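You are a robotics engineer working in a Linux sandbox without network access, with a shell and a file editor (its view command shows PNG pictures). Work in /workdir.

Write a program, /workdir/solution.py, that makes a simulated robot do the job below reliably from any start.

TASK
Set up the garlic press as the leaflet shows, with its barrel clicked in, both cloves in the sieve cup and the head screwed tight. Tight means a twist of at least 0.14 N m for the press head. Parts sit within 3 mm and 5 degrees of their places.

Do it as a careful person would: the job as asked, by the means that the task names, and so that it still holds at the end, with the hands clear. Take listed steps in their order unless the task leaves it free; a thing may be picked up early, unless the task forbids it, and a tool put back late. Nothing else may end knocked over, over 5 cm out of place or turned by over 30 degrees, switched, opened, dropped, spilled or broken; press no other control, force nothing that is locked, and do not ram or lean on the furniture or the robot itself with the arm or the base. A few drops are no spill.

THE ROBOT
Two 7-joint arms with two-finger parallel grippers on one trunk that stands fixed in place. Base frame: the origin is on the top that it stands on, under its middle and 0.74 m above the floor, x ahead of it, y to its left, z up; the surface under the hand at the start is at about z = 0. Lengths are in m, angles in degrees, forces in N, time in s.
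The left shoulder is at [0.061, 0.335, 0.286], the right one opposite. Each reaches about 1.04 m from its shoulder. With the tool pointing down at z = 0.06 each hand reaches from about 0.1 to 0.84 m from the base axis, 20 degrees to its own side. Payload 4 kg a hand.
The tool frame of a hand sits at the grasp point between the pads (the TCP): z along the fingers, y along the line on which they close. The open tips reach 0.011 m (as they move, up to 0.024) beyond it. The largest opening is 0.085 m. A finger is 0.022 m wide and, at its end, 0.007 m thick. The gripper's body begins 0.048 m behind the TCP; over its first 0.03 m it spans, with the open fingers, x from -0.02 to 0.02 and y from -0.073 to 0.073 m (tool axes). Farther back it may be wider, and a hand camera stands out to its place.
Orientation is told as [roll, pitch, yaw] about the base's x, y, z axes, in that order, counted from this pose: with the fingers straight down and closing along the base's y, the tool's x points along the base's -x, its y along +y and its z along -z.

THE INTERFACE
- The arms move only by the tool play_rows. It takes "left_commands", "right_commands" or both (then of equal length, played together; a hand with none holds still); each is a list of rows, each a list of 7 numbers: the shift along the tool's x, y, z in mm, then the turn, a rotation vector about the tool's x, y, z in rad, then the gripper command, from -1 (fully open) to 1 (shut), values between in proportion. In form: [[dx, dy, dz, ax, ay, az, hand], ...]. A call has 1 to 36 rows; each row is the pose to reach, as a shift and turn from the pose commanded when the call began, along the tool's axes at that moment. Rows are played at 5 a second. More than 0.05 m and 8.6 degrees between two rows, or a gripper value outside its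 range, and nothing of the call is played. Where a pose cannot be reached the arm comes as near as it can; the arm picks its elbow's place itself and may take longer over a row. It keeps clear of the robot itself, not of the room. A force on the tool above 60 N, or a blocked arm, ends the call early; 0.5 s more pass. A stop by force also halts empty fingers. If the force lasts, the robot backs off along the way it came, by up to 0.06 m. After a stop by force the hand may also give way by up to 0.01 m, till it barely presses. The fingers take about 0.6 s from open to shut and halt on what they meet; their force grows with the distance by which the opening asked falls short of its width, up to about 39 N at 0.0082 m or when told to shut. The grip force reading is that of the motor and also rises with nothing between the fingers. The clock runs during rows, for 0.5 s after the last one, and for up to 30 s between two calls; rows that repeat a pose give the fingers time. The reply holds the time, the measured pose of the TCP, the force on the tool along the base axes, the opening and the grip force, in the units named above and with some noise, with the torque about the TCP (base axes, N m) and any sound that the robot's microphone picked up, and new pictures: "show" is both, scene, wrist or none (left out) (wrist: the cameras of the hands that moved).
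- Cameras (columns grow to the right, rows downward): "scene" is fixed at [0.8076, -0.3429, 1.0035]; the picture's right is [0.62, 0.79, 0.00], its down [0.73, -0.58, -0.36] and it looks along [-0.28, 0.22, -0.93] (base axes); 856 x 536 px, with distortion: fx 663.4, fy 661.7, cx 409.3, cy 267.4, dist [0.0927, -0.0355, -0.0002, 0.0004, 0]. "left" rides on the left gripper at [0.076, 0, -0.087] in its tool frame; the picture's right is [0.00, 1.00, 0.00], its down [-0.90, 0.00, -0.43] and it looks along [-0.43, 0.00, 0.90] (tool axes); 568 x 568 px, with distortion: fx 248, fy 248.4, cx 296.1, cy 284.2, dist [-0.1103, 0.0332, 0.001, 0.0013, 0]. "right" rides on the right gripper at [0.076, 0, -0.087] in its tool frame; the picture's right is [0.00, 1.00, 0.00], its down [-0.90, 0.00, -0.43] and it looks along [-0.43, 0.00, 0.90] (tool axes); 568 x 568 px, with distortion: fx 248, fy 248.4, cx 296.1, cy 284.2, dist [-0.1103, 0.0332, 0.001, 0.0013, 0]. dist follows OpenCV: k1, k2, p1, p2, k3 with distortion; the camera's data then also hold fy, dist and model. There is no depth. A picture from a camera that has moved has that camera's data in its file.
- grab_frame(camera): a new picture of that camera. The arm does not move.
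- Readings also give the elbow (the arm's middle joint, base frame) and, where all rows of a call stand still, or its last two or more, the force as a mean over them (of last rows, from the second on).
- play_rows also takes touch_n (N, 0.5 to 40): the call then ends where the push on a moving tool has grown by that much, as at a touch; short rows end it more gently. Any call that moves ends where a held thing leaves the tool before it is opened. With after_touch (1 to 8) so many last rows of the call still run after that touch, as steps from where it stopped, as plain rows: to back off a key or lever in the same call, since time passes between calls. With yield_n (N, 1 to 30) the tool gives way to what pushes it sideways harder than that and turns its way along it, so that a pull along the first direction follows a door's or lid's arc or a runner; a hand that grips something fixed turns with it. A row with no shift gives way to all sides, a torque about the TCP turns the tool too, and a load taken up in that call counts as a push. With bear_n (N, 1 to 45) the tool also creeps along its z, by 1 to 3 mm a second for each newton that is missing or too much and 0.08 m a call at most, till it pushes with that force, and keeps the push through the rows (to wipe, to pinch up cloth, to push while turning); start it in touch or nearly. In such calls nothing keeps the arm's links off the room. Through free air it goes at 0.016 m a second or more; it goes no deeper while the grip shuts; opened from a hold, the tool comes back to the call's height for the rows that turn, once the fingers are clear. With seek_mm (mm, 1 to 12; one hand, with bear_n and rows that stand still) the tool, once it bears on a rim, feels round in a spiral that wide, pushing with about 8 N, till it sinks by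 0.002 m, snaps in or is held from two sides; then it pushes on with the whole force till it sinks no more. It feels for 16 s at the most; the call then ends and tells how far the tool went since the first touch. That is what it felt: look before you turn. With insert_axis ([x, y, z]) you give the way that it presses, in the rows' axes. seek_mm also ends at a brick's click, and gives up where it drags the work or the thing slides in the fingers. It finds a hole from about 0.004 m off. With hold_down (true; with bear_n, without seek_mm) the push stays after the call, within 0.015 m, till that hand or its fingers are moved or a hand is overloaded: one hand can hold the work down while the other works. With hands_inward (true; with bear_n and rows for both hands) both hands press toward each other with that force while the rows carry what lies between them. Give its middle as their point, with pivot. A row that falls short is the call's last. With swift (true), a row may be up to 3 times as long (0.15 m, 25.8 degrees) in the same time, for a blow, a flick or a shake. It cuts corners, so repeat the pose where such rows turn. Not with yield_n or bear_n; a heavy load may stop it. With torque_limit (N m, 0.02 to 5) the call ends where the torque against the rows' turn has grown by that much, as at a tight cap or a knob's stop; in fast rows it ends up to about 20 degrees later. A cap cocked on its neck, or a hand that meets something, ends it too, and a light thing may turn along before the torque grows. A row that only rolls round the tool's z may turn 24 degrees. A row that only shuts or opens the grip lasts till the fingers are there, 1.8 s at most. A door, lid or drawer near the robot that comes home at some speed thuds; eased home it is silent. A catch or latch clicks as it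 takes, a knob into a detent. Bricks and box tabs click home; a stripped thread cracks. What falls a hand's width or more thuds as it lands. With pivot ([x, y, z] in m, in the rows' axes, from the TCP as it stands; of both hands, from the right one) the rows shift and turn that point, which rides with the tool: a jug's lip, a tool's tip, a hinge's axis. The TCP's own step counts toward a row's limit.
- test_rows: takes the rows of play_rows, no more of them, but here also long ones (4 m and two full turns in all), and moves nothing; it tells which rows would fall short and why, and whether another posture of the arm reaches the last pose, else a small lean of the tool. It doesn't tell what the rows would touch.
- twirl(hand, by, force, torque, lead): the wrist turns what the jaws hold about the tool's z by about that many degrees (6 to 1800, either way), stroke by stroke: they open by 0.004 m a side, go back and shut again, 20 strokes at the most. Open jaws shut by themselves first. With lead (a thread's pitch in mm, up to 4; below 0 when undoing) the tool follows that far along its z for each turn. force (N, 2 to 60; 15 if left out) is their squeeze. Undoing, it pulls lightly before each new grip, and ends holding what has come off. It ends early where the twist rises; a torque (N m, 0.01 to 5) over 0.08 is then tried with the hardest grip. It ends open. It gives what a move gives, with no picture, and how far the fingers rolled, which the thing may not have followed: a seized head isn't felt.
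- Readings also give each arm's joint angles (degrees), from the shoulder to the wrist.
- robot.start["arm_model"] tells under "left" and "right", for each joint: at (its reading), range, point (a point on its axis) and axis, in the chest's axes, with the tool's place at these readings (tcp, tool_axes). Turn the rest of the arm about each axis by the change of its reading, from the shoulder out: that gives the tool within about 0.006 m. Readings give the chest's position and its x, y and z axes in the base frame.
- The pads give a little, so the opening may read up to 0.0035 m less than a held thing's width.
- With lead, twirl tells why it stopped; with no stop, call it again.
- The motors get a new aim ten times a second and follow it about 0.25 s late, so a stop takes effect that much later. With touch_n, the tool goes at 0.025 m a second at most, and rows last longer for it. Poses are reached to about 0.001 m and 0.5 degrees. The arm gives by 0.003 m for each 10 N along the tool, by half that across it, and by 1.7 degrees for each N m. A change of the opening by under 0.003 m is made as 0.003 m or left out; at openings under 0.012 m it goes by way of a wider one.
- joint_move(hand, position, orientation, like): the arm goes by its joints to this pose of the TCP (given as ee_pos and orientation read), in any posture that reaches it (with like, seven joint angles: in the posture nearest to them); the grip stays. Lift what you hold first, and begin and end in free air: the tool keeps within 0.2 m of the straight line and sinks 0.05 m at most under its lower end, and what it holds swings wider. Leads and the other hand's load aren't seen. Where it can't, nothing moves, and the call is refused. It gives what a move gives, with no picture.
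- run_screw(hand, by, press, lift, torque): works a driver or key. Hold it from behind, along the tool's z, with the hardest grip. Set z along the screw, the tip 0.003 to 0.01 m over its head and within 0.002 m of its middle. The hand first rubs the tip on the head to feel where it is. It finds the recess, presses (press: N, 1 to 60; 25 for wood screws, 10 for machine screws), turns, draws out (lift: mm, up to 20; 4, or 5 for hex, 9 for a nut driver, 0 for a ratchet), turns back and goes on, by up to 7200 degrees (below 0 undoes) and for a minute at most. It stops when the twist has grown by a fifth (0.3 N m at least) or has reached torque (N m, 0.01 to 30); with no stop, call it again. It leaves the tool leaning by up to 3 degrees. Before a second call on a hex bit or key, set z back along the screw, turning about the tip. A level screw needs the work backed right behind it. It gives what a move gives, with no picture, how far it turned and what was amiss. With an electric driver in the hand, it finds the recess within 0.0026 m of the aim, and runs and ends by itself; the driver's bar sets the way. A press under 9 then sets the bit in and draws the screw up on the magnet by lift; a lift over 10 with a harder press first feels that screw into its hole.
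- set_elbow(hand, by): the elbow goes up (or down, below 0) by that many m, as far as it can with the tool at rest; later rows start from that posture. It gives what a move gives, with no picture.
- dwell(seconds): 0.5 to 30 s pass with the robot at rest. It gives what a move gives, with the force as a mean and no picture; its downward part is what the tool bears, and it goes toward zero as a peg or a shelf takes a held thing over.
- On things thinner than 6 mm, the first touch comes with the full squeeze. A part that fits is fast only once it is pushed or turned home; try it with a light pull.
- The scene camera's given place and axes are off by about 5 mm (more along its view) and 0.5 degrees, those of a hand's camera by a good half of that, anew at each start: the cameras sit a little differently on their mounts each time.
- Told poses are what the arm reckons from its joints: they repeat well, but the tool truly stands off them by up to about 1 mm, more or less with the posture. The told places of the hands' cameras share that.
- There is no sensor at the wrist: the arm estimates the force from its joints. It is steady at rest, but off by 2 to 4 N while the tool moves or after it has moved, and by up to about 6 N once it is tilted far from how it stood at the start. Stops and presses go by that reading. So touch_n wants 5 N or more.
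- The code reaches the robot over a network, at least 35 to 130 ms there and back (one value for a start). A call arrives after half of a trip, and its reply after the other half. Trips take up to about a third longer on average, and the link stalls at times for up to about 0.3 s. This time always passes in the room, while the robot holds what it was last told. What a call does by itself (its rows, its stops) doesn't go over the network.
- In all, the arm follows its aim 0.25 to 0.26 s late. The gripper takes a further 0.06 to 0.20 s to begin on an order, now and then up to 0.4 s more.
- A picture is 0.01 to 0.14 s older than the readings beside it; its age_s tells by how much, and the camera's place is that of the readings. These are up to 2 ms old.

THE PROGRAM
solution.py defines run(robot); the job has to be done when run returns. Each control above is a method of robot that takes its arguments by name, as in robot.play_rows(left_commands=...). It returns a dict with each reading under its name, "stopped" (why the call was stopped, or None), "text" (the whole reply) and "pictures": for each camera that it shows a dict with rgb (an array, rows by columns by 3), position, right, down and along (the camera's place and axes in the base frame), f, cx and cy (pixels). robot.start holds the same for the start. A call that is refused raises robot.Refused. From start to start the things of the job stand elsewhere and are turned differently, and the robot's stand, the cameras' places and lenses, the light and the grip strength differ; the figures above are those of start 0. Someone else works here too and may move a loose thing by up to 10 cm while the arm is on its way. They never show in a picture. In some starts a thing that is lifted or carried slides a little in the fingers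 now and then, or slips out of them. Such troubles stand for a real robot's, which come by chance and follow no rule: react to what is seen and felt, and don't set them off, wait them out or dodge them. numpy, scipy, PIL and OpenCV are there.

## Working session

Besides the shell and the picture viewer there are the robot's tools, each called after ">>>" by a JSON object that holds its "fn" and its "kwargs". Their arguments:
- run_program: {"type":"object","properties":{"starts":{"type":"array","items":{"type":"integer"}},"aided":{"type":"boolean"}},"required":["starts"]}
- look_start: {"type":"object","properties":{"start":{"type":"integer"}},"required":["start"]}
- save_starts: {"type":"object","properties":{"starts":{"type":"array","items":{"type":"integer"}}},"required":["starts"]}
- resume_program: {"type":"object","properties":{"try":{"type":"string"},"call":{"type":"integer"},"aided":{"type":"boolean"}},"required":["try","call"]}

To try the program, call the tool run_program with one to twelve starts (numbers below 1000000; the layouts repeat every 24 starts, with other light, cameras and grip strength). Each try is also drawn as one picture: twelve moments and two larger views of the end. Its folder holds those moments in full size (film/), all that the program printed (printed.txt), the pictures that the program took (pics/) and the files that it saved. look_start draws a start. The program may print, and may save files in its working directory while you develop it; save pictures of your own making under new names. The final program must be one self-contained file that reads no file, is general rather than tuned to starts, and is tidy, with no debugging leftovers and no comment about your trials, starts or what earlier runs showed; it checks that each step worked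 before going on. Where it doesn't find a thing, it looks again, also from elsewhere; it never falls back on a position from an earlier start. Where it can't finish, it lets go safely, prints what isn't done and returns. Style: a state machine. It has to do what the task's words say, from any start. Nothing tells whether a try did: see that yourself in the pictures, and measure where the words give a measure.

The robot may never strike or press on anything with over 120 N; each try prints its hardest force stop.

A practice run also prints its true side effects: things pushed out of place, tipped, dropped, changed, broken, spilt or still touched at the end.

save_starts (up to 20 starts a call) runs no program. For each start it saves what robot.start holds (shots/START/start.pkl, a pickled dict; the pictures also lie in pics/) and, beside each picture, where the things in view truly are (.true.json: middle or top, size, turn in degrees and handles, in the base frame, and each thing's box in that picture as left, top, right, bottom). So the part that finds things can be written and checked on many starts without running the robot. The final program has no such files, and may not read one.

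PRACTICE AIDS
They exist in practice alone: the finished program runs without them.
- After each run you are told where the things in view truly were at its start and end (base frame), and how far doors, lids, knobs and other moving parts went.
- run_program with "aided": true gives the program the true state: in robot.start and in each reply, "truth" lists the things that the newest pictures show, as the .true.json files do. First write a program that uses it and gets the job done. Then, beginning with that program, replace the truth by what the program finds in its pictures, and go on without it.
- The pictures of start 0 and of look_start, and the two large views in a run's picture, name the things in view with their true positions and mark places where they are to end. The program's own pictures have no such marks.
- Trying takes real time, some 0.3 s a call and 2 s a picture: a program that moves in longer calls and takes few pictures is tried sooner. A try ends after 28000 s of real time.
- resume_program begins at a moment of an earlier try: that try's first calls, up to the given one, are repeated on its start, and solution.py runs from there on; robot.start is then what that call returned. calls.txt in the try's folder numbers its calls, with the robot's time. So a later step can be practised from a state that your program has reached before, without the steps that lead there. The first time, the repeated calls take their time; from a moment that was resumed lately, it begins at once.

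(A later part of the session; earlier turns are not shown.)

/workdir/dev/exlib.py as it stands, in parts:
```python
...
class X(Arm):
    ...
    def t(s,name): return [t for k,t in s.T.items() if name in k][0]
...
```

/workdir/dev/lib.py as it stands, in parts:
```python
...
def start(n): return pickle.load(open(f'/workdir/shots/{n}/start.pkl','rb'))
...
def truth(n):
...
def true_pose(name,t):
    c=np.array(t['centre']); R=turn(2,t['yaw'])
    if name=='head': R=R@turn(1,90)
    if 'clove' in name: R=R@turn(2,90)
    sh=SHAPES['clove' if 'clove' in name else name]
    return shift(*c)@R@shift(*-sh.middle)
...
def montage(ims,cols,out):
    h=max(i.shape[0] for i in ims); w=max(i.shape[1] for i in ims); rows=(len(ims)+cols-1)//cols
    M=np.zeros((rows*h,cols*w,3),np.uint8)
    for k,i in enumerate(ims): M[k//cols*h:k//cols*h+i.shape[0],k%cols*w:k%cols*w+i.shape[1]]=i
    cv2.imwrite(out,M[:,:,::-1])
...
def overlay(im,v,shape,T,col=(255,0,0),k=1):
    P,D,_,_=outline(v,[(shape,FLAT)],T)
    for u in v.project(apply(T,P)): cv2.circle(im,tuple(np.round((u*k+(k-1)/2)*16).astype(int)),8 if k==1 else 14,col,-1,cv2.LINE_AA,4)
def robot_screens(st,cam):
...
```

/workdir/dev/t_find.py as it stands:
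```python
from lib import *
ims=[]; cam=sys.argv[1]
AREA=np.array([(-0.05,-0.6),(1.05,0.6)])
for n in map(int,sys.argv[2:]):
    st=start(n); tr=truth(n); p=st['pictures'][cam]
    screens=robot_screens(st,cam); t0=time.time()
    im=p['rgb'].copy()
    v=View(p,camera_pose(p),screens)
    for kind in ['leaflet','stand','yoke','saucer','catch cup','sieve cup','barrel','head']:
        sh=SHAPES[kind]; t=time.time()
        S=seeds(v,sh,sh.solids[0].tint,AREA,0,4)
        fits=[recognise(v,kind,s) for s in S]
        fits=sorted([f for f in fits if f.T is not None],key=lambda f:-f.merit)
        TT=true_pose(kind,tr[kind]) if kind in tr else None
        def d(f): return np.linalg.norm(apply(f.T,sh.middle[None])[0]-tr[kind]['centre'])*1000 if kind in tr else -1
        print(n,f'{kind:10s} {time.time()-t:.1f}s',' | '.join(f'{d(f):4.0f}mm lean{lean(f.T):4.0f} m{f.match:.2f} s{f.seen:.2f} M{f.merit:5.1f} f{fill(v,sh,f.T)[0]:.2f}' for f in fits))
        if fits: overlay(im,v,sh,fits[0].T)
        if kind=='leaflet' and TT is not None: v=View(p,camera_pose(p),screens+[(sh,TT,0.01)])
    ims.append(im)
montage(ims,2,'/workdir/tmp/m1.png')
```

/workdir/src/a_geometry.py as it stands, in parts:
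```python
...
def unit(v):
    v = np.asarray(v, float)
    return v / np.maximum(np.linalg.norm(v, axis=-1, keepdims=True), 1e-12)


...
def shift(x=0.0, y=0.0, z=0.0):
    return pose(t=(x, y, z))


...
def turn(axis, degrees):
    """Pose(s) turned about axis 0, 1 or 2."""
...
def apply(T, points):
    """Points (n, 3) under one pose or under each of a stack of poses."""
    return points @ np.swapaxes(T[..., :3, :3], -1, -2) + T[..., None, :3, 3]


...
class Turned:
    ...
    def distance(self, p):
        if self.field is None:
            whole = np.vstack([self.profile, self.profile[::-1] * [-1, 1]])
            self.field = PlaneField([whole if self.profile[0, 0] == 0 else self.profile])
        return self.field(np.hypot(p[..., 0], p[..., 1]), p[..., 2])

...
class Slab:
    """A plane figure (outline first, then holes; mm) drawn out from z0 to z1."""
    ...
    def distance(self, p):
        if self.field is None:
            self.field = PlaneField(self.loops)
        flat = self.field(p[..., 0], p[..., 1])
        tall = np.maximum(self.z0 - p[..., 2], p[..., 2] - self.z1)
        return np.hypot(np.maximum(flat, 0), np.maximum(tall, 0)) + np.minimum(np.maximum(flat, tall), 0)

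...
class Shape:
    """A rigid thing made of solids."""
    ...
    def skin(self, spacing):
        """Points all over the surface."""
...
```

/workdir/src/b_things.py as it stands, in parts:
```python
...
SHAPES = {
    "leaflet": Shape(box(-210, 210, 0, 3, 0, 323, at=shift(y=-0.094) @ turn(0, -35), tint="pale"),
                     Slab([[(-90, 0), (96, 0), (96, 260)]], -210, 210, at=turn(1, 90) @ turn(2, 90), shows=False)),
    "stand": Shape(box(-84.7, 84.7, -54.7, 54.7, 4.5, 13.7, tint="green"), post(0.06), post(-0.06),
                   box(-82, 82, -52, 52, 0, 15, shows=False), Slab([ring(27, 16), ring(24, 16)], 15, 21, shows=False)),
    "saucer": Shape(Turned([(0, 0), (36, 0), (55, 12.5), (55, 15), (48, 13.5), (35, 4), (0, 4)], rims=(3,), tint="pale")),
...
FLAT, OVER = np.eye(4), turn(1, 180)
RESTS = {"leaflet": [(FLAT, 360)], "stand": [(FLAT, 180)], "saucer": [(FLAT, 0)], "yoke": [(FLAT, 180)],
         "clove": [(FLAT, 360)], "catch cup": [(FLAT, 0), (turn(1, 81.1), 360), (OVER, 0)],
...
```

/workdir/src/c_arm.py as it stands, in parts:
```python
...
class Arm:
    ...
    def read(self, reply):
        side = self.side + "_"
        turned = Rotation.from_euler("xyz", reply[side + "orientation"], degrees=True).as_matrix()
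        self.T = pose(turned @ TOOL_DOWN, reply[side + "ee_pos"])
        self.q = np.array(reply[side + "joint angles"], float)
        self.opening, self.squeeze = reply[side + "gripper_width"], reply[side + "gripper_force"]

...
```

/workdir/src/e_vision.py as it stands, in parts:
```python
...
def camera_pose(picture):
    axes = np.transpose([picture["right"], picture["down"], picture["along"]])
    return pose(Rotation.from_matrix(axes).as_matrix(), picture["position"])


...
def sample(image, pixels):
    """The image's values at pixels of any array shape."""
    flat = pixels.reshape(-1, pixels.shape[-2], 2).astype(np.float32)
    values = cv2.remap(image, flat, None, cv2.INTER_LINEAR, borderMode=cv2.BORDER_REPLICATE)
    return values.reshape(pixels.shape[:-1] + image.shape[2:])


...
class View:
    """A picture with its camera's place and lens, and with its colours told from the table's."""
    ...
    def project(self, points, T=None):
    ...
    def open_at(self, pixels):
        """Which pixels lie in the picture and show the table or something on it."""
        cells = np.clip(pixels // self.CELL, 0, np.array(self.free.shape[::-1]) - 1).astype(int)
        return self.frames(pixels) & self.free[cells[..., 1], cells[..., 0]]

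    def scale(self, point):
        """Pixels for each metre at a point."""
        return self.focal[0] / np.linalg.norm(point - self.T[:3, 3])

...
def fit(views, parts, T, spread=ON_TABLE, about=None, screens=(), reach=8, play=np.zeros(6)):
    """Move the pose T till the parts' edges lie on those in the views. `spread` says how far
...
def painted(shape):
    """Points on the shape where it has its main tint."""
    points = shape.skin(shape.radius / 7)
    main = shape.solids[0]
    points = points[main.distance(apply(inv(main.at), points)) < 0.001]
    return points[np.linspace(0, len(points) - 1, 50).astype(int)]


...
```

View /workdir/tmp/m1.png

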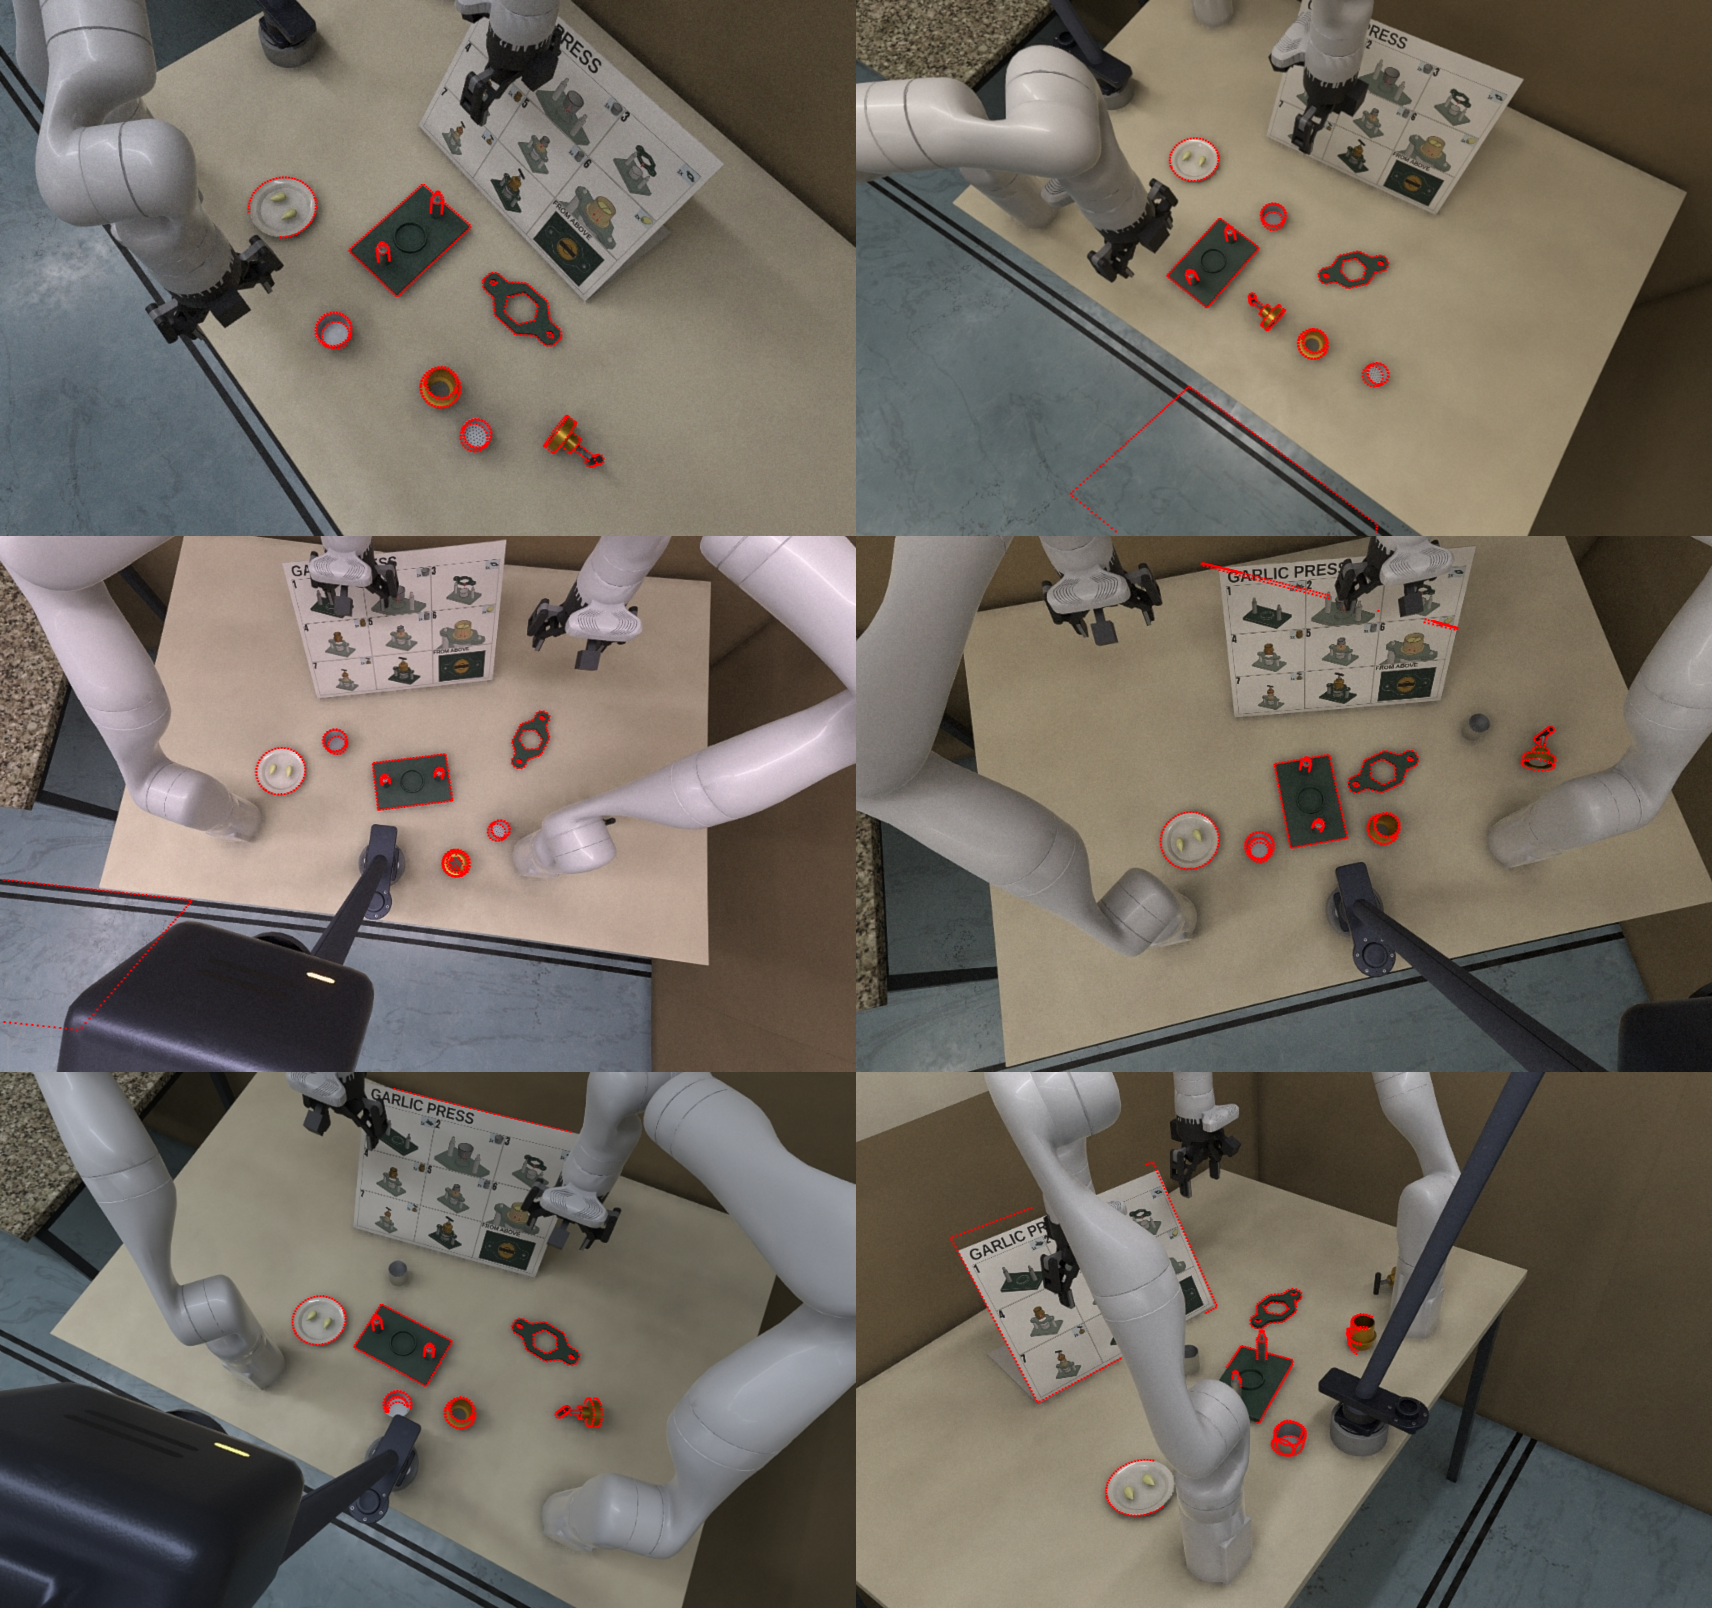

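```bash
cd /workdir/dev; cat > t_leaf.py <<'E'
from lib import *
ims=[]
for n,cam in [(6,'scene'),(29,'scene'),(14,'scene'),(36,'scene'),(19,'scene'),(12,'scene')]:
    st=start(n); tr=truth(n); p=st['pictures'][cam]
    v=View(p,camera_pose(p),[]); im=p['rgb'].copy(); T=true_pose('leaflet',tr['leaflet']); print(n,tr['leaflet']['centre'],tr['leaflet']['yaw'],tr['leaflet']['size'])
    overlay(im,v,SHAPES['leaflet'],T); ims.append(im)
    at=T@SHAPES['leaflet'].solids[0].at
    X,Z=np.meshgrid(np.arange(-0.25,0.25,0.001),np.arange(0.36,-0.04,-0.001))
    P=apply(at,np.stack([X,0*X,Z],-1).reshape(-1,3)).reshape(*X.shape,3)
    r=sample(v.rgb,v.project(P)).astype(np.uint8); cv2.rectangle(r,(40,37),(460,360),(255,0,0),1); ims.append(r)
montage(ims,4,'/workdir/tmp/m1.png')
for n in range(24): t=truth(n).get('leaflet'); print(n,t and (t['centre'],t['yaw']))
E
python t_leaf.py; python - <<'E'
import cv2
im=cv2.imread('/workdir/tmp/m1.png'); cv2.imwrite('/workdir/tmp/m1.png',cv2.resize(im,None,fx=0.58,fy=0.58,interpolation=cv2.INTER_AREA))
E
```

```text
6 [0.472, 0.19, 0.133] -12.0 [0.42, 0.193, 0.265]
29 [0.494, -0.088, 0.133] -98.0 [0.42, 0.193, 0.265]
14 [0.663, 0.204, 0.133] 12.0 [0.42, 0.193, 0.265]
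36 [0.573, 0.028, 0.133] -78.0 [0.42, 0.193, 0.265]
19 [0.625, 0.206, 0.133] -10.0 [0.42, 0.193, 0.265]
12 [0.573, 0.028, 0.133] -78.0 [0.42, 0.193, 0.265]
0 ([0.494, 0.175, 0.133], 0.0)
1 ([0.571, 0.219, 0.133], 5.0)
2 ([0.514, 0.024, 0.133], -77.0)
3 ([0.505, 0.168, 0.133], 3.0)
4 ([0.57, 0.041, 0.133], -102.0)
5 ([0.494, -0.088, 0.133], -98.0)
6 ([0.472, 0.19, 0.133], -12.0)
7 ([0.553, 0.112, 0.133], -99.0)
8 ([0.45, 0.197, 0.133], -8.0)
9 ([0.556, 0.125, 0.133], -81.0)
10 ([0.548, 0.005, 0.133], -85.0)
11 ([0.537, 0.209, 0.133], 16.0)
12 ([0.573, 0.028, 0.133], -78.0)
13 ([0.6, 0.194, 0.133], -10.0)
14 ([0.663, 0.204, 0.133], 12.0)
15 ([0.588, 0.213, 0.133], -5.0)
16 ([0.668, 0.187, 0.133], -15.0)
17 ([0.442, 0.173, 0.133], -2.0)
18 ([0.569, 0.215, 0.133], -5.0)
19 ([0.625, 0.206, 0.133], -10.0)
20 ([0.58, 0.198, 0.133], -1.0)
21 ([0.629, 0.202, 0.133], 6.0)
22 ([0.567, 0.181, 0.133], -72.0)
23 ([0.606, 0.21, 0.133], 2.0)
```

View /workdir/tmp/m1.png

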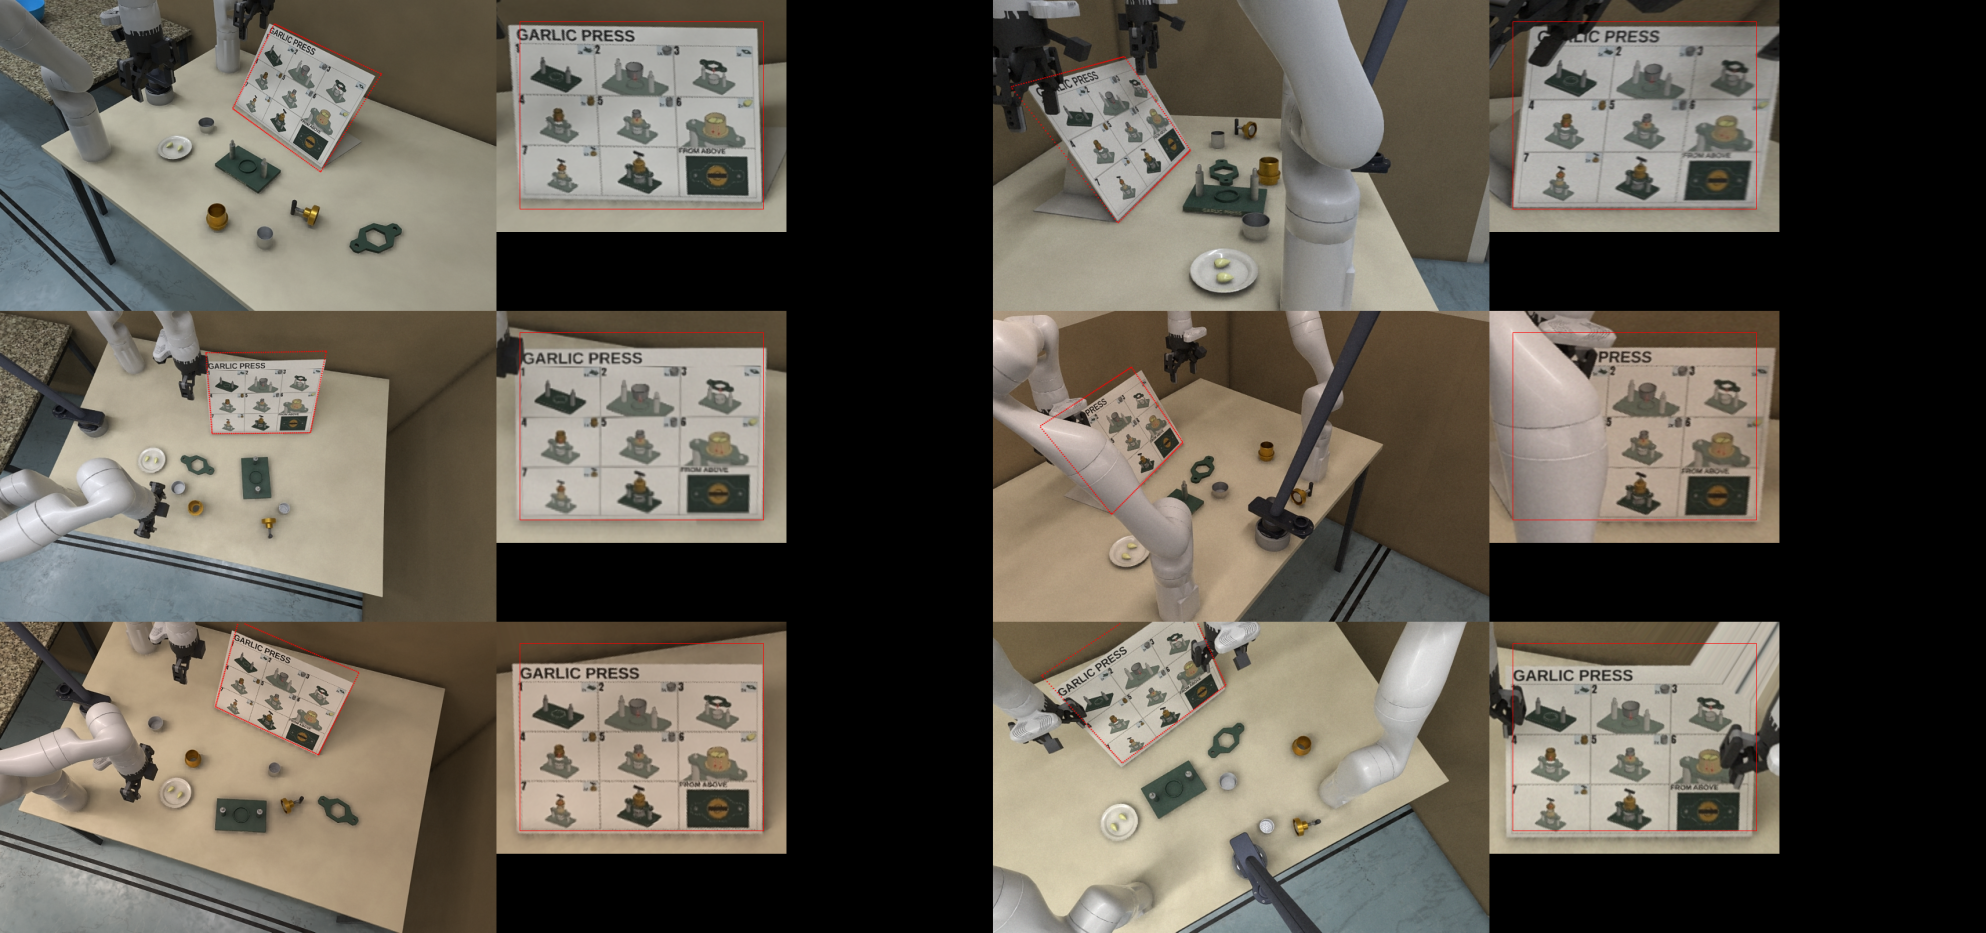

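```bash
cd /workdir/dev; cat > t_leaf2.py <<'E'
from lib import *
V=[]
for n in [6,29,14,19,12,1,3,17,21,23,18,8,5,2,28]:
    st=start(n); tr=truth(n); p=st['pictures']['scene']
    V.append((View(p,camera_pose(p),robot_screens(st,'scene')),shift(*tr['leaflet']['centre'][:2])@turn(2,tr['leaflet']['yaw'])))
for th in (26,28,30,32):
  for top in (262,265):
    sh=Shape(box(-210,210,0,1,0,top/math.cos(math.radians(th)),at=shift(y=-0.095)@turn(0,-th),tint='pale'))
    r=[fit([v],[(sh,FLAT)],T,reach=8)[0] for v,T in V]
    print(th,top,np.mean([f.match for f in r]),np.mean([(inv(T)@f.T)[:3,3] for f,(v,T) in zip(r,V)],0))
th=28
sh=Shape(box(-210,210,0,1,0,265/math.cos(math.radians(th)),at=shift(y=-0.095)@turn(0,-th),tint='pale'))
ims=[]
for v,T in V[:6]:
    T=fit([v],[(sh,FLAT)],T,reach=8)[0].T; at=T@sh.solids[0].at
    X,Z=np.meshgrid(np.arange(-0.25,0.25,0.001),np.arange(0.36,-0.04,-0.001))
    P=apply(at,np.stack([X,0*X,Z],-1).reshape(-1,3)).reshape(*X.shape,3)
    r=sample(v.rgb,v.project(P)).astype(np.uint8); cv2.rectangle(r,(40,60),(460,360),(255,0,0),1); ims.append(r)
montage(ims,3,'/workdir/tmp/m1.png')
E
python t_leaf2.py
```

```text
26 262 0.6360530591108884 [ 0.0013  0.0023 -0.    ]
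26 265 0.6424587824431788 [ 0.0019  0.0025 -0.    ]
28 262 0.6606280478794744 [0.0026 0.0015 0.    ]
28 265 0.6816857078456148 [0.0015 0.0025 0.    ]
30 262 0.7660912350335553 [0.0015 0.0029 0.    ]
30 265 0.7915536172043859 [0.0015 0.0036 0.0001]
32 262 0.6716552432260278 [0.0011 0.0019 0.    ]
32 265 0.6528887997526754 [ 0.0015 -0.0005  0.    ]
```

View /workdir/tmp/m1.png

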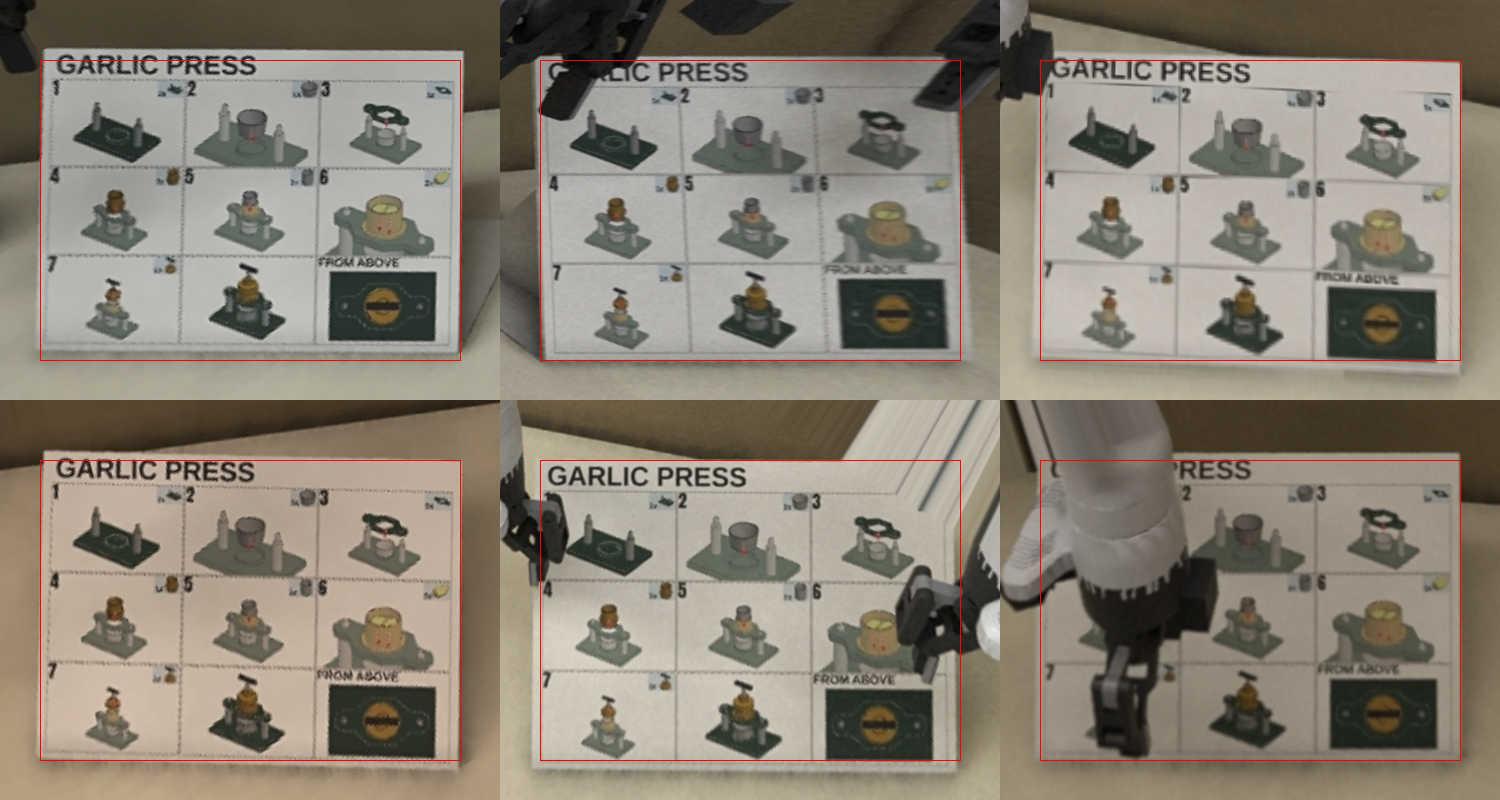

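```bash
cd /workdir; python - <<'E'
p='src/b_things.py'; s=open(p).read()
s=s.replace('''box(-210, 210, 0, 3, 0, 323, at=shift(y=-0.094) @ turn(0, -35), tint="pale"),
                     Slab([[(-90, 0), (96, 0), (96, 260)]]''','''box(-210, 210, 0, 1, 0, 306, at=shift(y=-0.093) @ turn(0, -30)),
                     Slab([[(-90, 0), (96, 0), (62, 260)]]''')
s=s.replace('''RESTS = {"leaflet": [(FLAT, 360)], "stand"''','''RESTS = {"stand"''')
open(p,'w').write(s)
p='src/e_vision.py'; s=open(p).read()
s=s.replace('''    points = shape.skin(shape.radius / 7)
    main = shape.solids[0]
    points = points[main.distance(apply(inv(main.at), points)) < 0.001]
    return''','''    main = shape.solids[0]
    points = apply(main.at, Shape(main).skin(shape.radius / 10))
    points = points[shape.distance(points) > -0.0008]
    return''').replace("apply(main.at, Shape(main).skin(shape.radius / 10))","Shape(main).skin(shape.radius / 10)")
s+='''

def find_leaflet(view, area):
    """The fit of the leaflet: white paper with a green panel at its lower right, and no white round it."""
    shape = SHAPES["leaflet"]
    paper = [(x, z) for x in (-195, -70, 65, 198) for z in (15, 100, 190, 270)]
    panel = [(x, z) for x in (95, 172) for z in (22, 45, 68)]
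    around = [(x, z) for x in (-235, 235) for z in (40, 150, 260)] + [(x, z) for x in (-140, 0, 140) for z in (-25, 330)]
    marks = apply(shape.solids[0].at, np.insert(np.array(paper + panel + around) / 1000, 1, 0, 1))
    groups = np.split(np.arange(len(marks)), np.cumsum([len(paper), len(panel)]))
    signs = [cv2.blur(view.tints["pale"], (5, 5)), cv2.blur(view.tints["green"], (5, 5)), 1 - view.tints["pale"]]

    def best_of(places, yaws):
        tries = []
        for yaw in yaws:
            pixels = view.project(apply(turn(2, yaw), marks) + places[:, None])
            free = view.open_at(pixels)
            score = unit(view.T[:3, 3] - places) @ (turn(2, yaw) @ shape.solids[0].at)[:3, 1] < -0.2
            for sign, group in zip(signs, groups):
                known = free[:, group]
                score = score * (np.sum(sample(sign, pixels[:, group]) * known, 1) + 0.4) / (known.sum(1) + 2)
            tries.append((score.max(), yaw, places[score.argmax()]))
        return max(tries, key=lambda t: t[0])

    def grid(low, high, step):
        return np.stack(np.meshgrid(*(np.arange(a, b, step) for a, b in zip(low, high)), [0]), -1).reshape(-1, 3)

    _, yaw, place = best_of(grid(*area, 0.02), np.arange(0, 360, 10))
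    score, yaw, place = best_of(grid(place[:2] - 0.03, place[:2] + 0.03, 0.005), yaw + np.arange(-10, 11, 2))
    found = fit([view], [(shape, FLAT)], shift(*place) @ turn(2, yaw), reach=0.02 * view.scale(place))[0]
    return found._replace(merit=score)
'''
open(p,'w').write(s)
E
cat > dev/t_leaf.py <<'E'
from lib import *
AREA=np.array([(-0.05,-0.6),(1.05,0.6)])
for n in range(40):
    st=start(n); tr=truth(n); out=[]
    for cam in ('scene','left','right'):
        p=st['pictures'][cam]; t=time.time()
        v=View(p,camera_pose(p),robot_screens(st,cam)); f=find_leaflet(v,AREA); T=true_pose('leaflet',tr['leaflet'])
        d,a=gap(f.T,T); out.append(f'{1000*d:4.0f}mm {a:3.0f}deg m{f.match:.2f} s{f.seen:.2f} M{f.merit:.2f}')
    print(n,' | '.join(out),f'{time.time()-t:.1f}')
E
cd dev; python t_leaf.py
```

```text
0   14mm   1deg m0.67 s0.78 M0.55 |    2mm   1deg m0.66 s0.52 M0.31 |   31mm  17deg m0.35 s0.26 M0.27 1.4
1    9mm   0deg m0.87 s0.71 M0.49 |    1mm   1deg m0.58 s0.43 M0.29 |   14mm   4deg m0.64 s0.27 M0.28 1.3
2    8mm   0deg m0.79 s0.87 M0.40 |    7mm   1deg m0.70 s0.72 M0.36 |    8mm   2deg m0.58 s0.50 M0.36 1.4
3   23mm   0deg m0.87 s0.78 M0.55 |  251mm 100deg m0.19 s0.44 M0.23 |   21mm   1deg m0.67 s0.32 M0.37 1.4
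4    8mm   0deg m0.72 s0.76 M0.51 |    9mm   0deg m0.78 s0.70 M0.45 |    3mm   2deg m0.69 s0.48 M0.46 1.4
5   11mm   0deg m0.82 s0.85 M0.58 |    2mm   0deg m0.92 s0.48 M0.36 |    1mm   0deg m0.79 s0.78 M0.46 1.3
6   22mm   1deg m0.83 s0.96 M0.55 |    4mm   1deg m0.69 s0.73 M0.43 |   10mm   0deg m0.87 s0.32 M0.34 1.4
7   12mm   0deg m0.71 s0.62 M0.46 |    6mm   0deg m0.84 s0.54 M0.41 |   10mm   2deg m0.76 s0.34 M0.41 1.5
8   10mm   1deg m0.80 s0.82 M0.60 |    3mm   0deg m0.55 s0.65 M0.41 |  529mm  83deg m0.17 s0.54 M0.20 1.3
9   10mm   0deg m0.56 s0.67 M0.52 |    2mm   1deg m0.77 s0.60 M0.34 |    3mm   0deg m0.92 s0.42 M0.41 1.4
10   11mm   0deg m0.88 s0.53 M0.47 |    4mm   1deg m0.75 s0.77 M0.46 |    8mm   2deg m0.58 s0.48 M0.41 1.4
11    7mm   0deg m0.85 s0.80 M0.46 |   20mm 169deg m0.13 s0.59 M0.27 |    8mm   0deg m0.95 s0.32 M0.26 1.4
12   14mm   0deg m0.71 s0.61 M0.42 |  378mm 171deg m0.13 s0.20 M0.27 |    8mm   2deg m0.62 s0.57 M0.34 1.5
13   16mm   0deg m0.71 s0.61 M0.46 |   11mm   1deg m0.61 s0.68 M0.37 |   28mm  17deg m0.41 s0.21 M0.26 1.4
14    2mm   0deg m0.75 s0.90 M0.41 |  452mm 108deg m0.10 s0.28 M0.20 |  165mm  93deg m0.28 s0.20 M0.16 1.5
15   12mm   2deg m0.66 s0.64 M0.49 |    4mm   0deg m0.85 s0.46 M0.41 |   16mm   0deg m0.92 s0.17 M0.28 1.4
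16    3mm   1deg m0.70 s1.00 M0.54 |    3mm   2deg m0.49 s0.50 M0.41 |  404mm  14deg m0.16 s0.40 M0.17 1.4
17    9mm   0deg m0.92 s0.64 M0.51 |   66mm 162deg m0.28 s0.58 M0.20 |   27mm   5deg m0.59 s0.31 M0.39 1.4
18   18mm   1deg m0.67 s0.76 M0.46 |   10mm   0deg m0.53 s0.56 M0.35 |   13mm   0deg m0.81 s0.27 M0.29 1.5
19    9mm   0deg m0.71 s1.00 M0.60 |    4mm   1deg m0.53 s0.64 M0.43 |  205mm  66deg m0.27 s0.47 M0.21 1.5
20    8mm   0deg m0.62 s0.62 M0.51 |    6mm   1deg m0.54 s0.51 M0.39 |   22mm   1deg m0.60 s0.30 M0.36 1.4
21   10mm   0deg m0.90 s0.93 M0.59 |    1mm   2deg m0.44 s0.71 M0.31 |   25mm   1deg m0.94 s0.19 M0.29 1.5
22    7mm   1deg m0.83 s0.59 M0.46 |    2mm   1deg m0.82 s0.61 M0.34 |   14mm   0deg m0.69 s0.45 M0.39 1.6
23    8mm   1deg m0.70 s0.86 M0.48 |   76mm 169deg m0.36 s0.58 M0.21 |   32mm   1deg m0.49 s0.19 M0.21 1.6
24    5mm   0deg m0.75 s0.68 M0.59 |  122mm  59deg m0.20 s0.80 M0.29 |   14mm   2deg m0.65 s0.44 M0.49 1.5
25    9mm   1deg m0.71 s0.81 M0.52 |   10mm   1deg m0.59 s0.51 M0.37 |  593mm  80deg m0.27 s0.50 M0.23 1.4
26   14mm   0deg m0.79 s0.70 M0.51 |    3mm   1deg m0.84 s0.64 M0.42 |    7mm   1deg m0.88 s0.32 M0.40 1.4
27   10mm   0deg m0.70 s0.77 M0.44 |  210mm  19deg m0.10 s0.45 M0.21 |  292mm  14deg m0.27 s0.36 M0.12 1.3
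28    9mm   0deg m0.79 s0.68 M0.39 |    8mm   0deg m0.82 s0.54 M0.45 |   10mm   1deg m0.66 s0.43 M0.50 1.4
29   10mm   1deg m0.82 s0.66 M0.52 |  143mm  46deg m0.20 s0.53 M0.24 |    4mm   0deg m0.68 s0.61 M0.38 1.5
30   12mm   2deg m0.62 s0.57 M0.51 |    3mm   0deg m0.77 s0.50 M0.39 |  445mm  93deg m0.10 s0.40 M0.14 1.5
31   13mm   0deg m0.85 s0.72 M0.55 |    4mm   0deg m0.81 s0.48 M0.53 |   13mm   1deg m0.83 s0.34 M0.43 1.5
32    7mm   2deg m0.67 s0.82 M0.47 |    5mm   1deg m0.55 s0.45 M0.31 |    6mm   0deg m0.89 s0.32 M0.32 1.5
33   14mm   0deg m0.83 s0.47 M0.43 |    1mm   1deg m0.66 s0.55 M0.37 |   10mm   2deg m0.73 s0.42 M0.41 1.4
34   10mm   0deg m0.66 s0.66 M0.51 |    5mm   0deg m0.70 s0.81 M0.44 |    2mm   0deg m0.85 s0.66 M0.44 1.6
35    4mm   0deg m0.72 s0.61 M0.38 |  272mm  63deg m0.17 s0.35 M0.19 |   11mm   0deg m0.91 s0.38 M0.28 1.4
36    9mm   0deg m0.84 s0.53 M0.43 |  495mm  42deg m0.65 s0.29 M0.30 |    9mm   0deg m0.82 s0.47 M0.38 1.5
37    6mm   1deg m0.65 s0.88 M0.48 |    7mm   2deg m0.64 s0.48 M0.38 |  342mm  22deg m0.19 s0.30 M0.19 1.5
38   11mm   0deg m0.64 s0.79 M0.53 |    5mm   1deg m0.42 s0.74 M0.34 |    3mm   0deg m0.92 s0.24 M0.24 1.6
39    6mm   0deg m0.94 s0.61 M0.46 |    4mm   1deg m0.59 s0.58 M0.36 |   11mm   5deg m0.65 s0.30 M0.29 1.4
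```

```bash
cd /workdir/dev
python - <<'E'
from lib import *
st=start(0); print(st['arm_model']['left']['range'],st['arm_model']['right']['range'])
print([k for k in st])
for n in range(24):
    t=truth(n)
    print(n,' '.join(f"{k[:6]}({t[k]['centre'][0]:.2f},{t[k]['centre'][1]:.2f})" for k in ['stand','catch cup','yoke','barrel','sieve cup','head','saucer'] if k in t),t.get('first clove',{}).get('size'),t.get('first clove',{}).get('tilt'))
print({(k,tuple(t['size'])) for n in range(40) for k,t in truth(n).items()})
E
cat /workdir/dev/ex10.py | tail -50; tail -40 ../runs/015_start15/printed.txt | cut -c1-220
```

```text
[[-175.0, 175.0], [-126.0, 126.0], [-175.0, 175.0], [2.0, 145.0], [-175.0, 175.0], [-117.0, 117.0], [-175.0, 175.0]] [[-175.0, 175.0], [-126.0, 126.0], [-175.0, 175.0], [2.0, 145.0], [-175.0, 175.0], [-117.0, 117.0], [-175.0, 175.0]]
['stopped', 'text', 't', 'left_ee_pos', 'left_orientation', 'left_force', 'left_moment', 'left_gripper_width', 'left_gripper_force', 'left_joint angles', 'left_elbow', 'right_ee_pos', 'right_orientation', 'right_force', 'right_moment', 'right_gripper_width', 'right_gripper_force', 'right_joint angles', 'right_elbow', 'chest position', 'chest axes', 'pictures', 'arm_model']
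0 stand(0.45,-0.07) catch (0.50,-0.26) yoke(0.65,-0.01) barrel(0.67,-0.19) sieve (0.76,-0.19) head(0.86,-0.09) saucer(0.27,-0.20) [0.015, 0.027, 0.013] 9
1 stand(0.45,-0.22) catch (0.50,-0.06) yoke(0.71,-0.06) barrel(0.72,-0.25) sieve (0.85,-0.23) head(0.60,-0.25) saucer(0.27,-0.04) [0.015, 0.027, 0.013] 9
2 stand(0.20,-0.04) catch (0.27,0.14) yoke(0.33,-0.30) barrel(0.02,-0.16) sieve (0.10,-0.24) head(0.15,-0.45) saucer(0.18,0.26) [0.015, 0.027, 0.013] 9
3 stand(0.56,-0.18) catch (0.38,-0.19) yoke(0.67,-0.04) barrel(0.73,-0.27) sieve (0.85,-0.01) head(0.91,-0.28) saucer(0.31,-0.04) [0.015, 0.027, 0.013] 9
4 stand(0.23,0.01) catch (0.09,0.09) yoke(0.32,-0.21) barrel(0.12,-0.22) sieve (0.35,0.03) head(0.15,-0.41) saucer(0.23,0.31) [0.015, 0.027, 0.013] 9
5 stand(0.22,0.03) catch (0.15,0.14) yoke(0.25,-0.13) barrel(0.13,-0.09) sieve (0.29,-0.32) head(0.22,-0.43) saucer(0.20,0.27) [0.015, 0.027, 0.013] 9
6 stand(0.48,-0.09) catch (0.26,-0.03) yoke(0.88,-0.08) barrel(0.54,-0.30) sieve (0.67,-0.27) head(0.71,-0.14) saucer(0.25,-0.17) [0.015, 0.027, 0.013] 9
7 stand(0.22,0.02) catch (0.36,0.11) yoke(0.47,-0.24) barrel(0.09,-0.11) sieve (0.14,-0.27) head(0.23,-0.14) saucer(0.21,0.22) [0.015, 0.027, 0.013] 9
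8 stand(0.51,-0.17) catch (0.67,-0.22) yoke(0.70,-0.06) barrel(0.54,-0.02) sieve (0.92,-0.21) head(0.70,-0.32) saucer(0.32,-0.16) [0.015, 0.027, 0.013] 9
9 stand(0.23,0.09) catch (0.10,0.04) yoke(0.36,-0.17) barrel(0.14,-0.07) sieve (0.36,0.17) head(0.24,-0.28) saucer(0.20,0.27) [0.015, 0.027, 0.013] 9
10 stand(0.14,0.01) catch (0.28,0.08) yoke(0.36,-0.10) barrel(0.29,-0.24) sieve (0.36,-0.33) head(0.07,-0.15) saucer(0.23,0.26) [0.015, 0.027, 0.013] 9
11 stand(0.55,-0.24) catch (0.34,-0.00) yoke(0.90,-0.05) barrel(0.60,-0.01) sieve (0.78,-0.25) head(0.71,-0.10) saucer(0.33,-0.17) [0.015, 0.027, 0.013] 9
12 stand(0.29,0.10) catch (0.23,-0.06) yoke(0.36,-0.12) barrel(0.23,-0.31) sieve (0.06,-0.09) head(0.01,-0.20) saucer(0.28,0.28) [0.015, 0.027, 0.013] 9
13 stand(0.53,-0.23) catch (0.47,-0.11) yoke(0.75,-0.10) barrel(0.73,-0.32) sieve (0.70,-0.23) head(0.92,-0.10) [0.015, 0.027, 0.013] 9
14 stand(0.70,-0.09) catch (0.41,-0.19) yoke(0.46,-0.08) barrel(0.50,-0.26) sieve (0.82,-0.20) head(0.78,-0.28) saucer(0.27,-0.10) [0.015, 0.027, 0.013] 9
15 stand(0.43,-0.16) catch (0.56,-0.07) yoke(0.70,-0.07) barrel(0.77,-0.31) sieve (0.63,-0.18) head(0.72,-0.21) saucer(0.28,-0.11) [0.015, 0.027, 0.013] 9
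16 stand(0.51,-0.08) catch (0.37,0.11) yoke(0.72,-0.18) barrel(0.58,-0.23) sieve (0.90,-0.11) head(0.87,-0.24) saucer(0.26,-0.16) [0.015, 0.027, 0.013] 9
17 stand(0.52,-0.04) catch (0.39,-0.17) yoke(0.76,-0.33) barrel(0.57,-0.23) sieve (0.83,-0.01) head(0.70,-0.13) saucer(0.34,-0.06) [0.015, 0.027, 0.013] 9
18 stand(0.60,-0.18) catch (0.49,-0.06) yoke(0.66,0.01) barrel(0.50,0.03) sieve (0.87,-0.22) head(0.78,-0.32) saucer(0.32,-0.23) [0.015, 0.027, 0.013] 9
19 stand(0.62,-0.22) catch (0.23,0.01) yoke(0.93,-0.10) barrel(0.40,-0.08) sieve (0.68,-0.03) head(0.78,-0.13) saucer(0.38,-0.21) [0.015, 0.027, 0.013] 9
20 stand(0.58,-0.20) catch (0.26,-0.04) yoke(0.77,-0.15) barrel(0.53,0.04) sieve (0.81,-0.30) head(0.86,-0.01) saucer(0.36,-0.22) [0.015, 0.027, 0.013] 9
21 stand(0.53,-0.01) catch (0.47,-0.31) yoke(0.55,-0.16) barrel(0.76,-0.24) sieve (0.77,-0.12) head(0.92,0.00) saucer(0.27,-0.14) [0.015, 0.027, 0.013] 9
22 stand(0.26,0.06) catch (0.20,0.24) yoke(0.34,-0.21) barrel(0.09,-0.15) sieve (0.23,-0.10) head(0.13,-0.01) saucer(0.27,0.40) [0.015, 0.027, 0.013] 9
23 stand(0.46,-0.18) catch (0.65,-0.11) yoke(0.68,0.01) barrel(0.44,0.01) sieve (0.59,-0.27) head(0.89,-0.24) saucer(0.25,-0.06) [0.015, 0.027, 0.013] 9
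{('yoke', (0.148, 0.072, 0.01)), ('leaflet', (0.42, 0.193, 0.265)), ('first clove', (0.015, 0.027, 0.013)), ('stand', (0.17, 0.11, 0.088)), ('catch cup', (0.054, 0.054, 0.032)), ('sieve cup', (0.04, 0.04, 0.044)), ('barrel', (0.058, 0.057, 0.058)), ('second clove', (0.015, 0.027, 0.013)), ('head', (0.054, 0.054, 0.07)), ('saucer', (0.11, 0.11, 0.015))}
def run(robot):
    A=X(robot,'right'); A.g=1
    if A.last['right_gripper_width']<0.05: return
    tot=540; A.see(); y0=A.t('head')['yaw']-A.last['right_orientation'][2]
    for k in range(40):
        d=15 if tot<690 else 3
        r=A.mv(A.p-[0,0,0.002*d/360],A.R@Rot.from_euler('z',d,degrees=True).as_matrix(),ang=8); tot+=d
        A.see(); lag=wrap(A.t('head')['yaw']-r['right_orientation'][2]-y0)
        print(tot,'z %.4f'%r['right_ee_pos'][2],r['right_force'],r['right_moment'],'lag %.0f'%lag,A.t('head')['foot_top_z'][0],A.t('barrel')['yaw'],A.t('stand')['yaw'],r['right_gripper_width'])
        if lag>22: return
210 z 0.1338 Fz 1.4 Mz -0.25 lag 0 0.108 -155.0 -96.0
225 z 0.1338 Fz 0.7 Mz -0.31 lag 0 0.108 -155.0 -96.0
240 z 0.1337 Fz 0.9 Mz -0.19 lag 0 0.108 -155.0 -96.0
255 z 0.1336 Fz 1.9 Mz -0.13 lag 0 0.108 -155.0 -96.0
270 z 0.1336 Fz 1.7 Mz -0.11 lag 0 0.108 -155.0 -96.0
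285 z 0.1336 Fz 2.7 Mz -0.16 lag 0 0.108 -155.0 -96.0
300 z 0.1335 Fz 2.7 Mz -0.17 lag 0 0.108 -155.0 -96.0
315 z 0.1334 Fz 1.6 Mz -0.09 lag 0 0.107 -155.0 -96.0
330 z 0.1334 Fz 1.7 Mz -0.07 lag 0 0.107 -155.0 -96.0
345 z 0.1333 Fz 2.0 Mz -0.26 lag -0 0.107 -155.0 -96.0
360 z 0.1332 Fz 1.7 Mz -0.28 lag 0 0.107 -155.0 -96.0
375 z 0.1327 Fz 2.5 Mz -0.21 lag 0 0.107 -155.0 -96.0
390 z 0.1326 Fz 2.5 Mz -0.26 lag 0 0.107 -155.0 -96.0
405 z 0.1327 Fz 3.5 Mz -0.48 lag -1 0.107 -155.0 -96.0
420 z 0.1327 Fz 1.1 Mz -0.21 lag -0 0.107 -155.0 -96.0
435 z 0.1326 Fz 2.1 Mz -0.26 lag 0 0.107 -155.0 -96.0
450 z 0.1325 Fz 1.7 Mz -0.1 lag -1 0.107 -155.0 -96.0
465 z 0.1324 Fz 2.0 Mz -0.11 lag 0 0.107 -155.0 -96.0
480 z 0.1323 Fz 2.6 Mz -0.12 lag -0 0.107 -155.0 -96.0
495 z 0.1323 Fz 2.1 Mz -0.34 lag 0 0.107 -155.0 -96.0
510 z 0.1322 Fz 3.0 Mz -0.28 lag 0 0.106 -155.0 -96.0
525 z 0.1324 Fz 2.4 Mz -0.08 lag -0 0.106 -155.0 -96.0
540 z 0.1324 Fz 1.5 Mz -0.27 lag 0 0.106 -155.0 -96.0
555 z 0.1321 Fz 3.6 Mz -0.01 lag 0 0.106 -155.0 -96.0
570 z 0.1320 Fz 4.1 Mz 0.03 lag 0 0.106 -155.0 -96.0
585 z 0.1319 Fz 5.3 Mz -0.27 lag 0 0.106 -155.0 -96.0
600 z 0.1318 Fz 5.2 Mz -0.09 lag -0 0.106 -155.0 -96.0
615 z 0.1317 Fz 4.8 Mz -0.05 lag -0 0.106 -155.0 -96.0
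630 z 0.1316 Fz 5.3 Mz -0.02 lag -0 0.106 -155.0 -96.0
   >> heard: pop
645 z 0.1314 Fz 4.1 Mz 0.03 lag 0 0.106 -155.0 -96.0
660 z 0.1313 Fz 5.3 Mz -0.05 lag -0 0.106 -155.0 -96.0
675 z 0.1313 Fz 5.5 Mz -0.17 lag -1 0.105 -155.0 -96.0
690 z 0.1313 Fz 5.9 Mz -0.27 lag 0 0.105 -155.0 -96.0
705 z 0.1312 Fz 5.5 Mz -0.08 lag -0 0.105 -156.0 -96.0
720 z 0.1312 Fz 4.5 Mz 0.14 lag -0 0.105 -158.0 -96.0
   >> heard: snap
735 z 0.1308 Fz 4.0 Mz 0.13 lag 12 0.105 -158.0 -96.0
750 z 0.1306 Fz 2.2 Mz 0.52 lag 27 0.105 -158.0 -96.0
765 z 0.1305 Fz 0.9 Mz 0.93 lag 40 0.105 -158.0 -96.0
```

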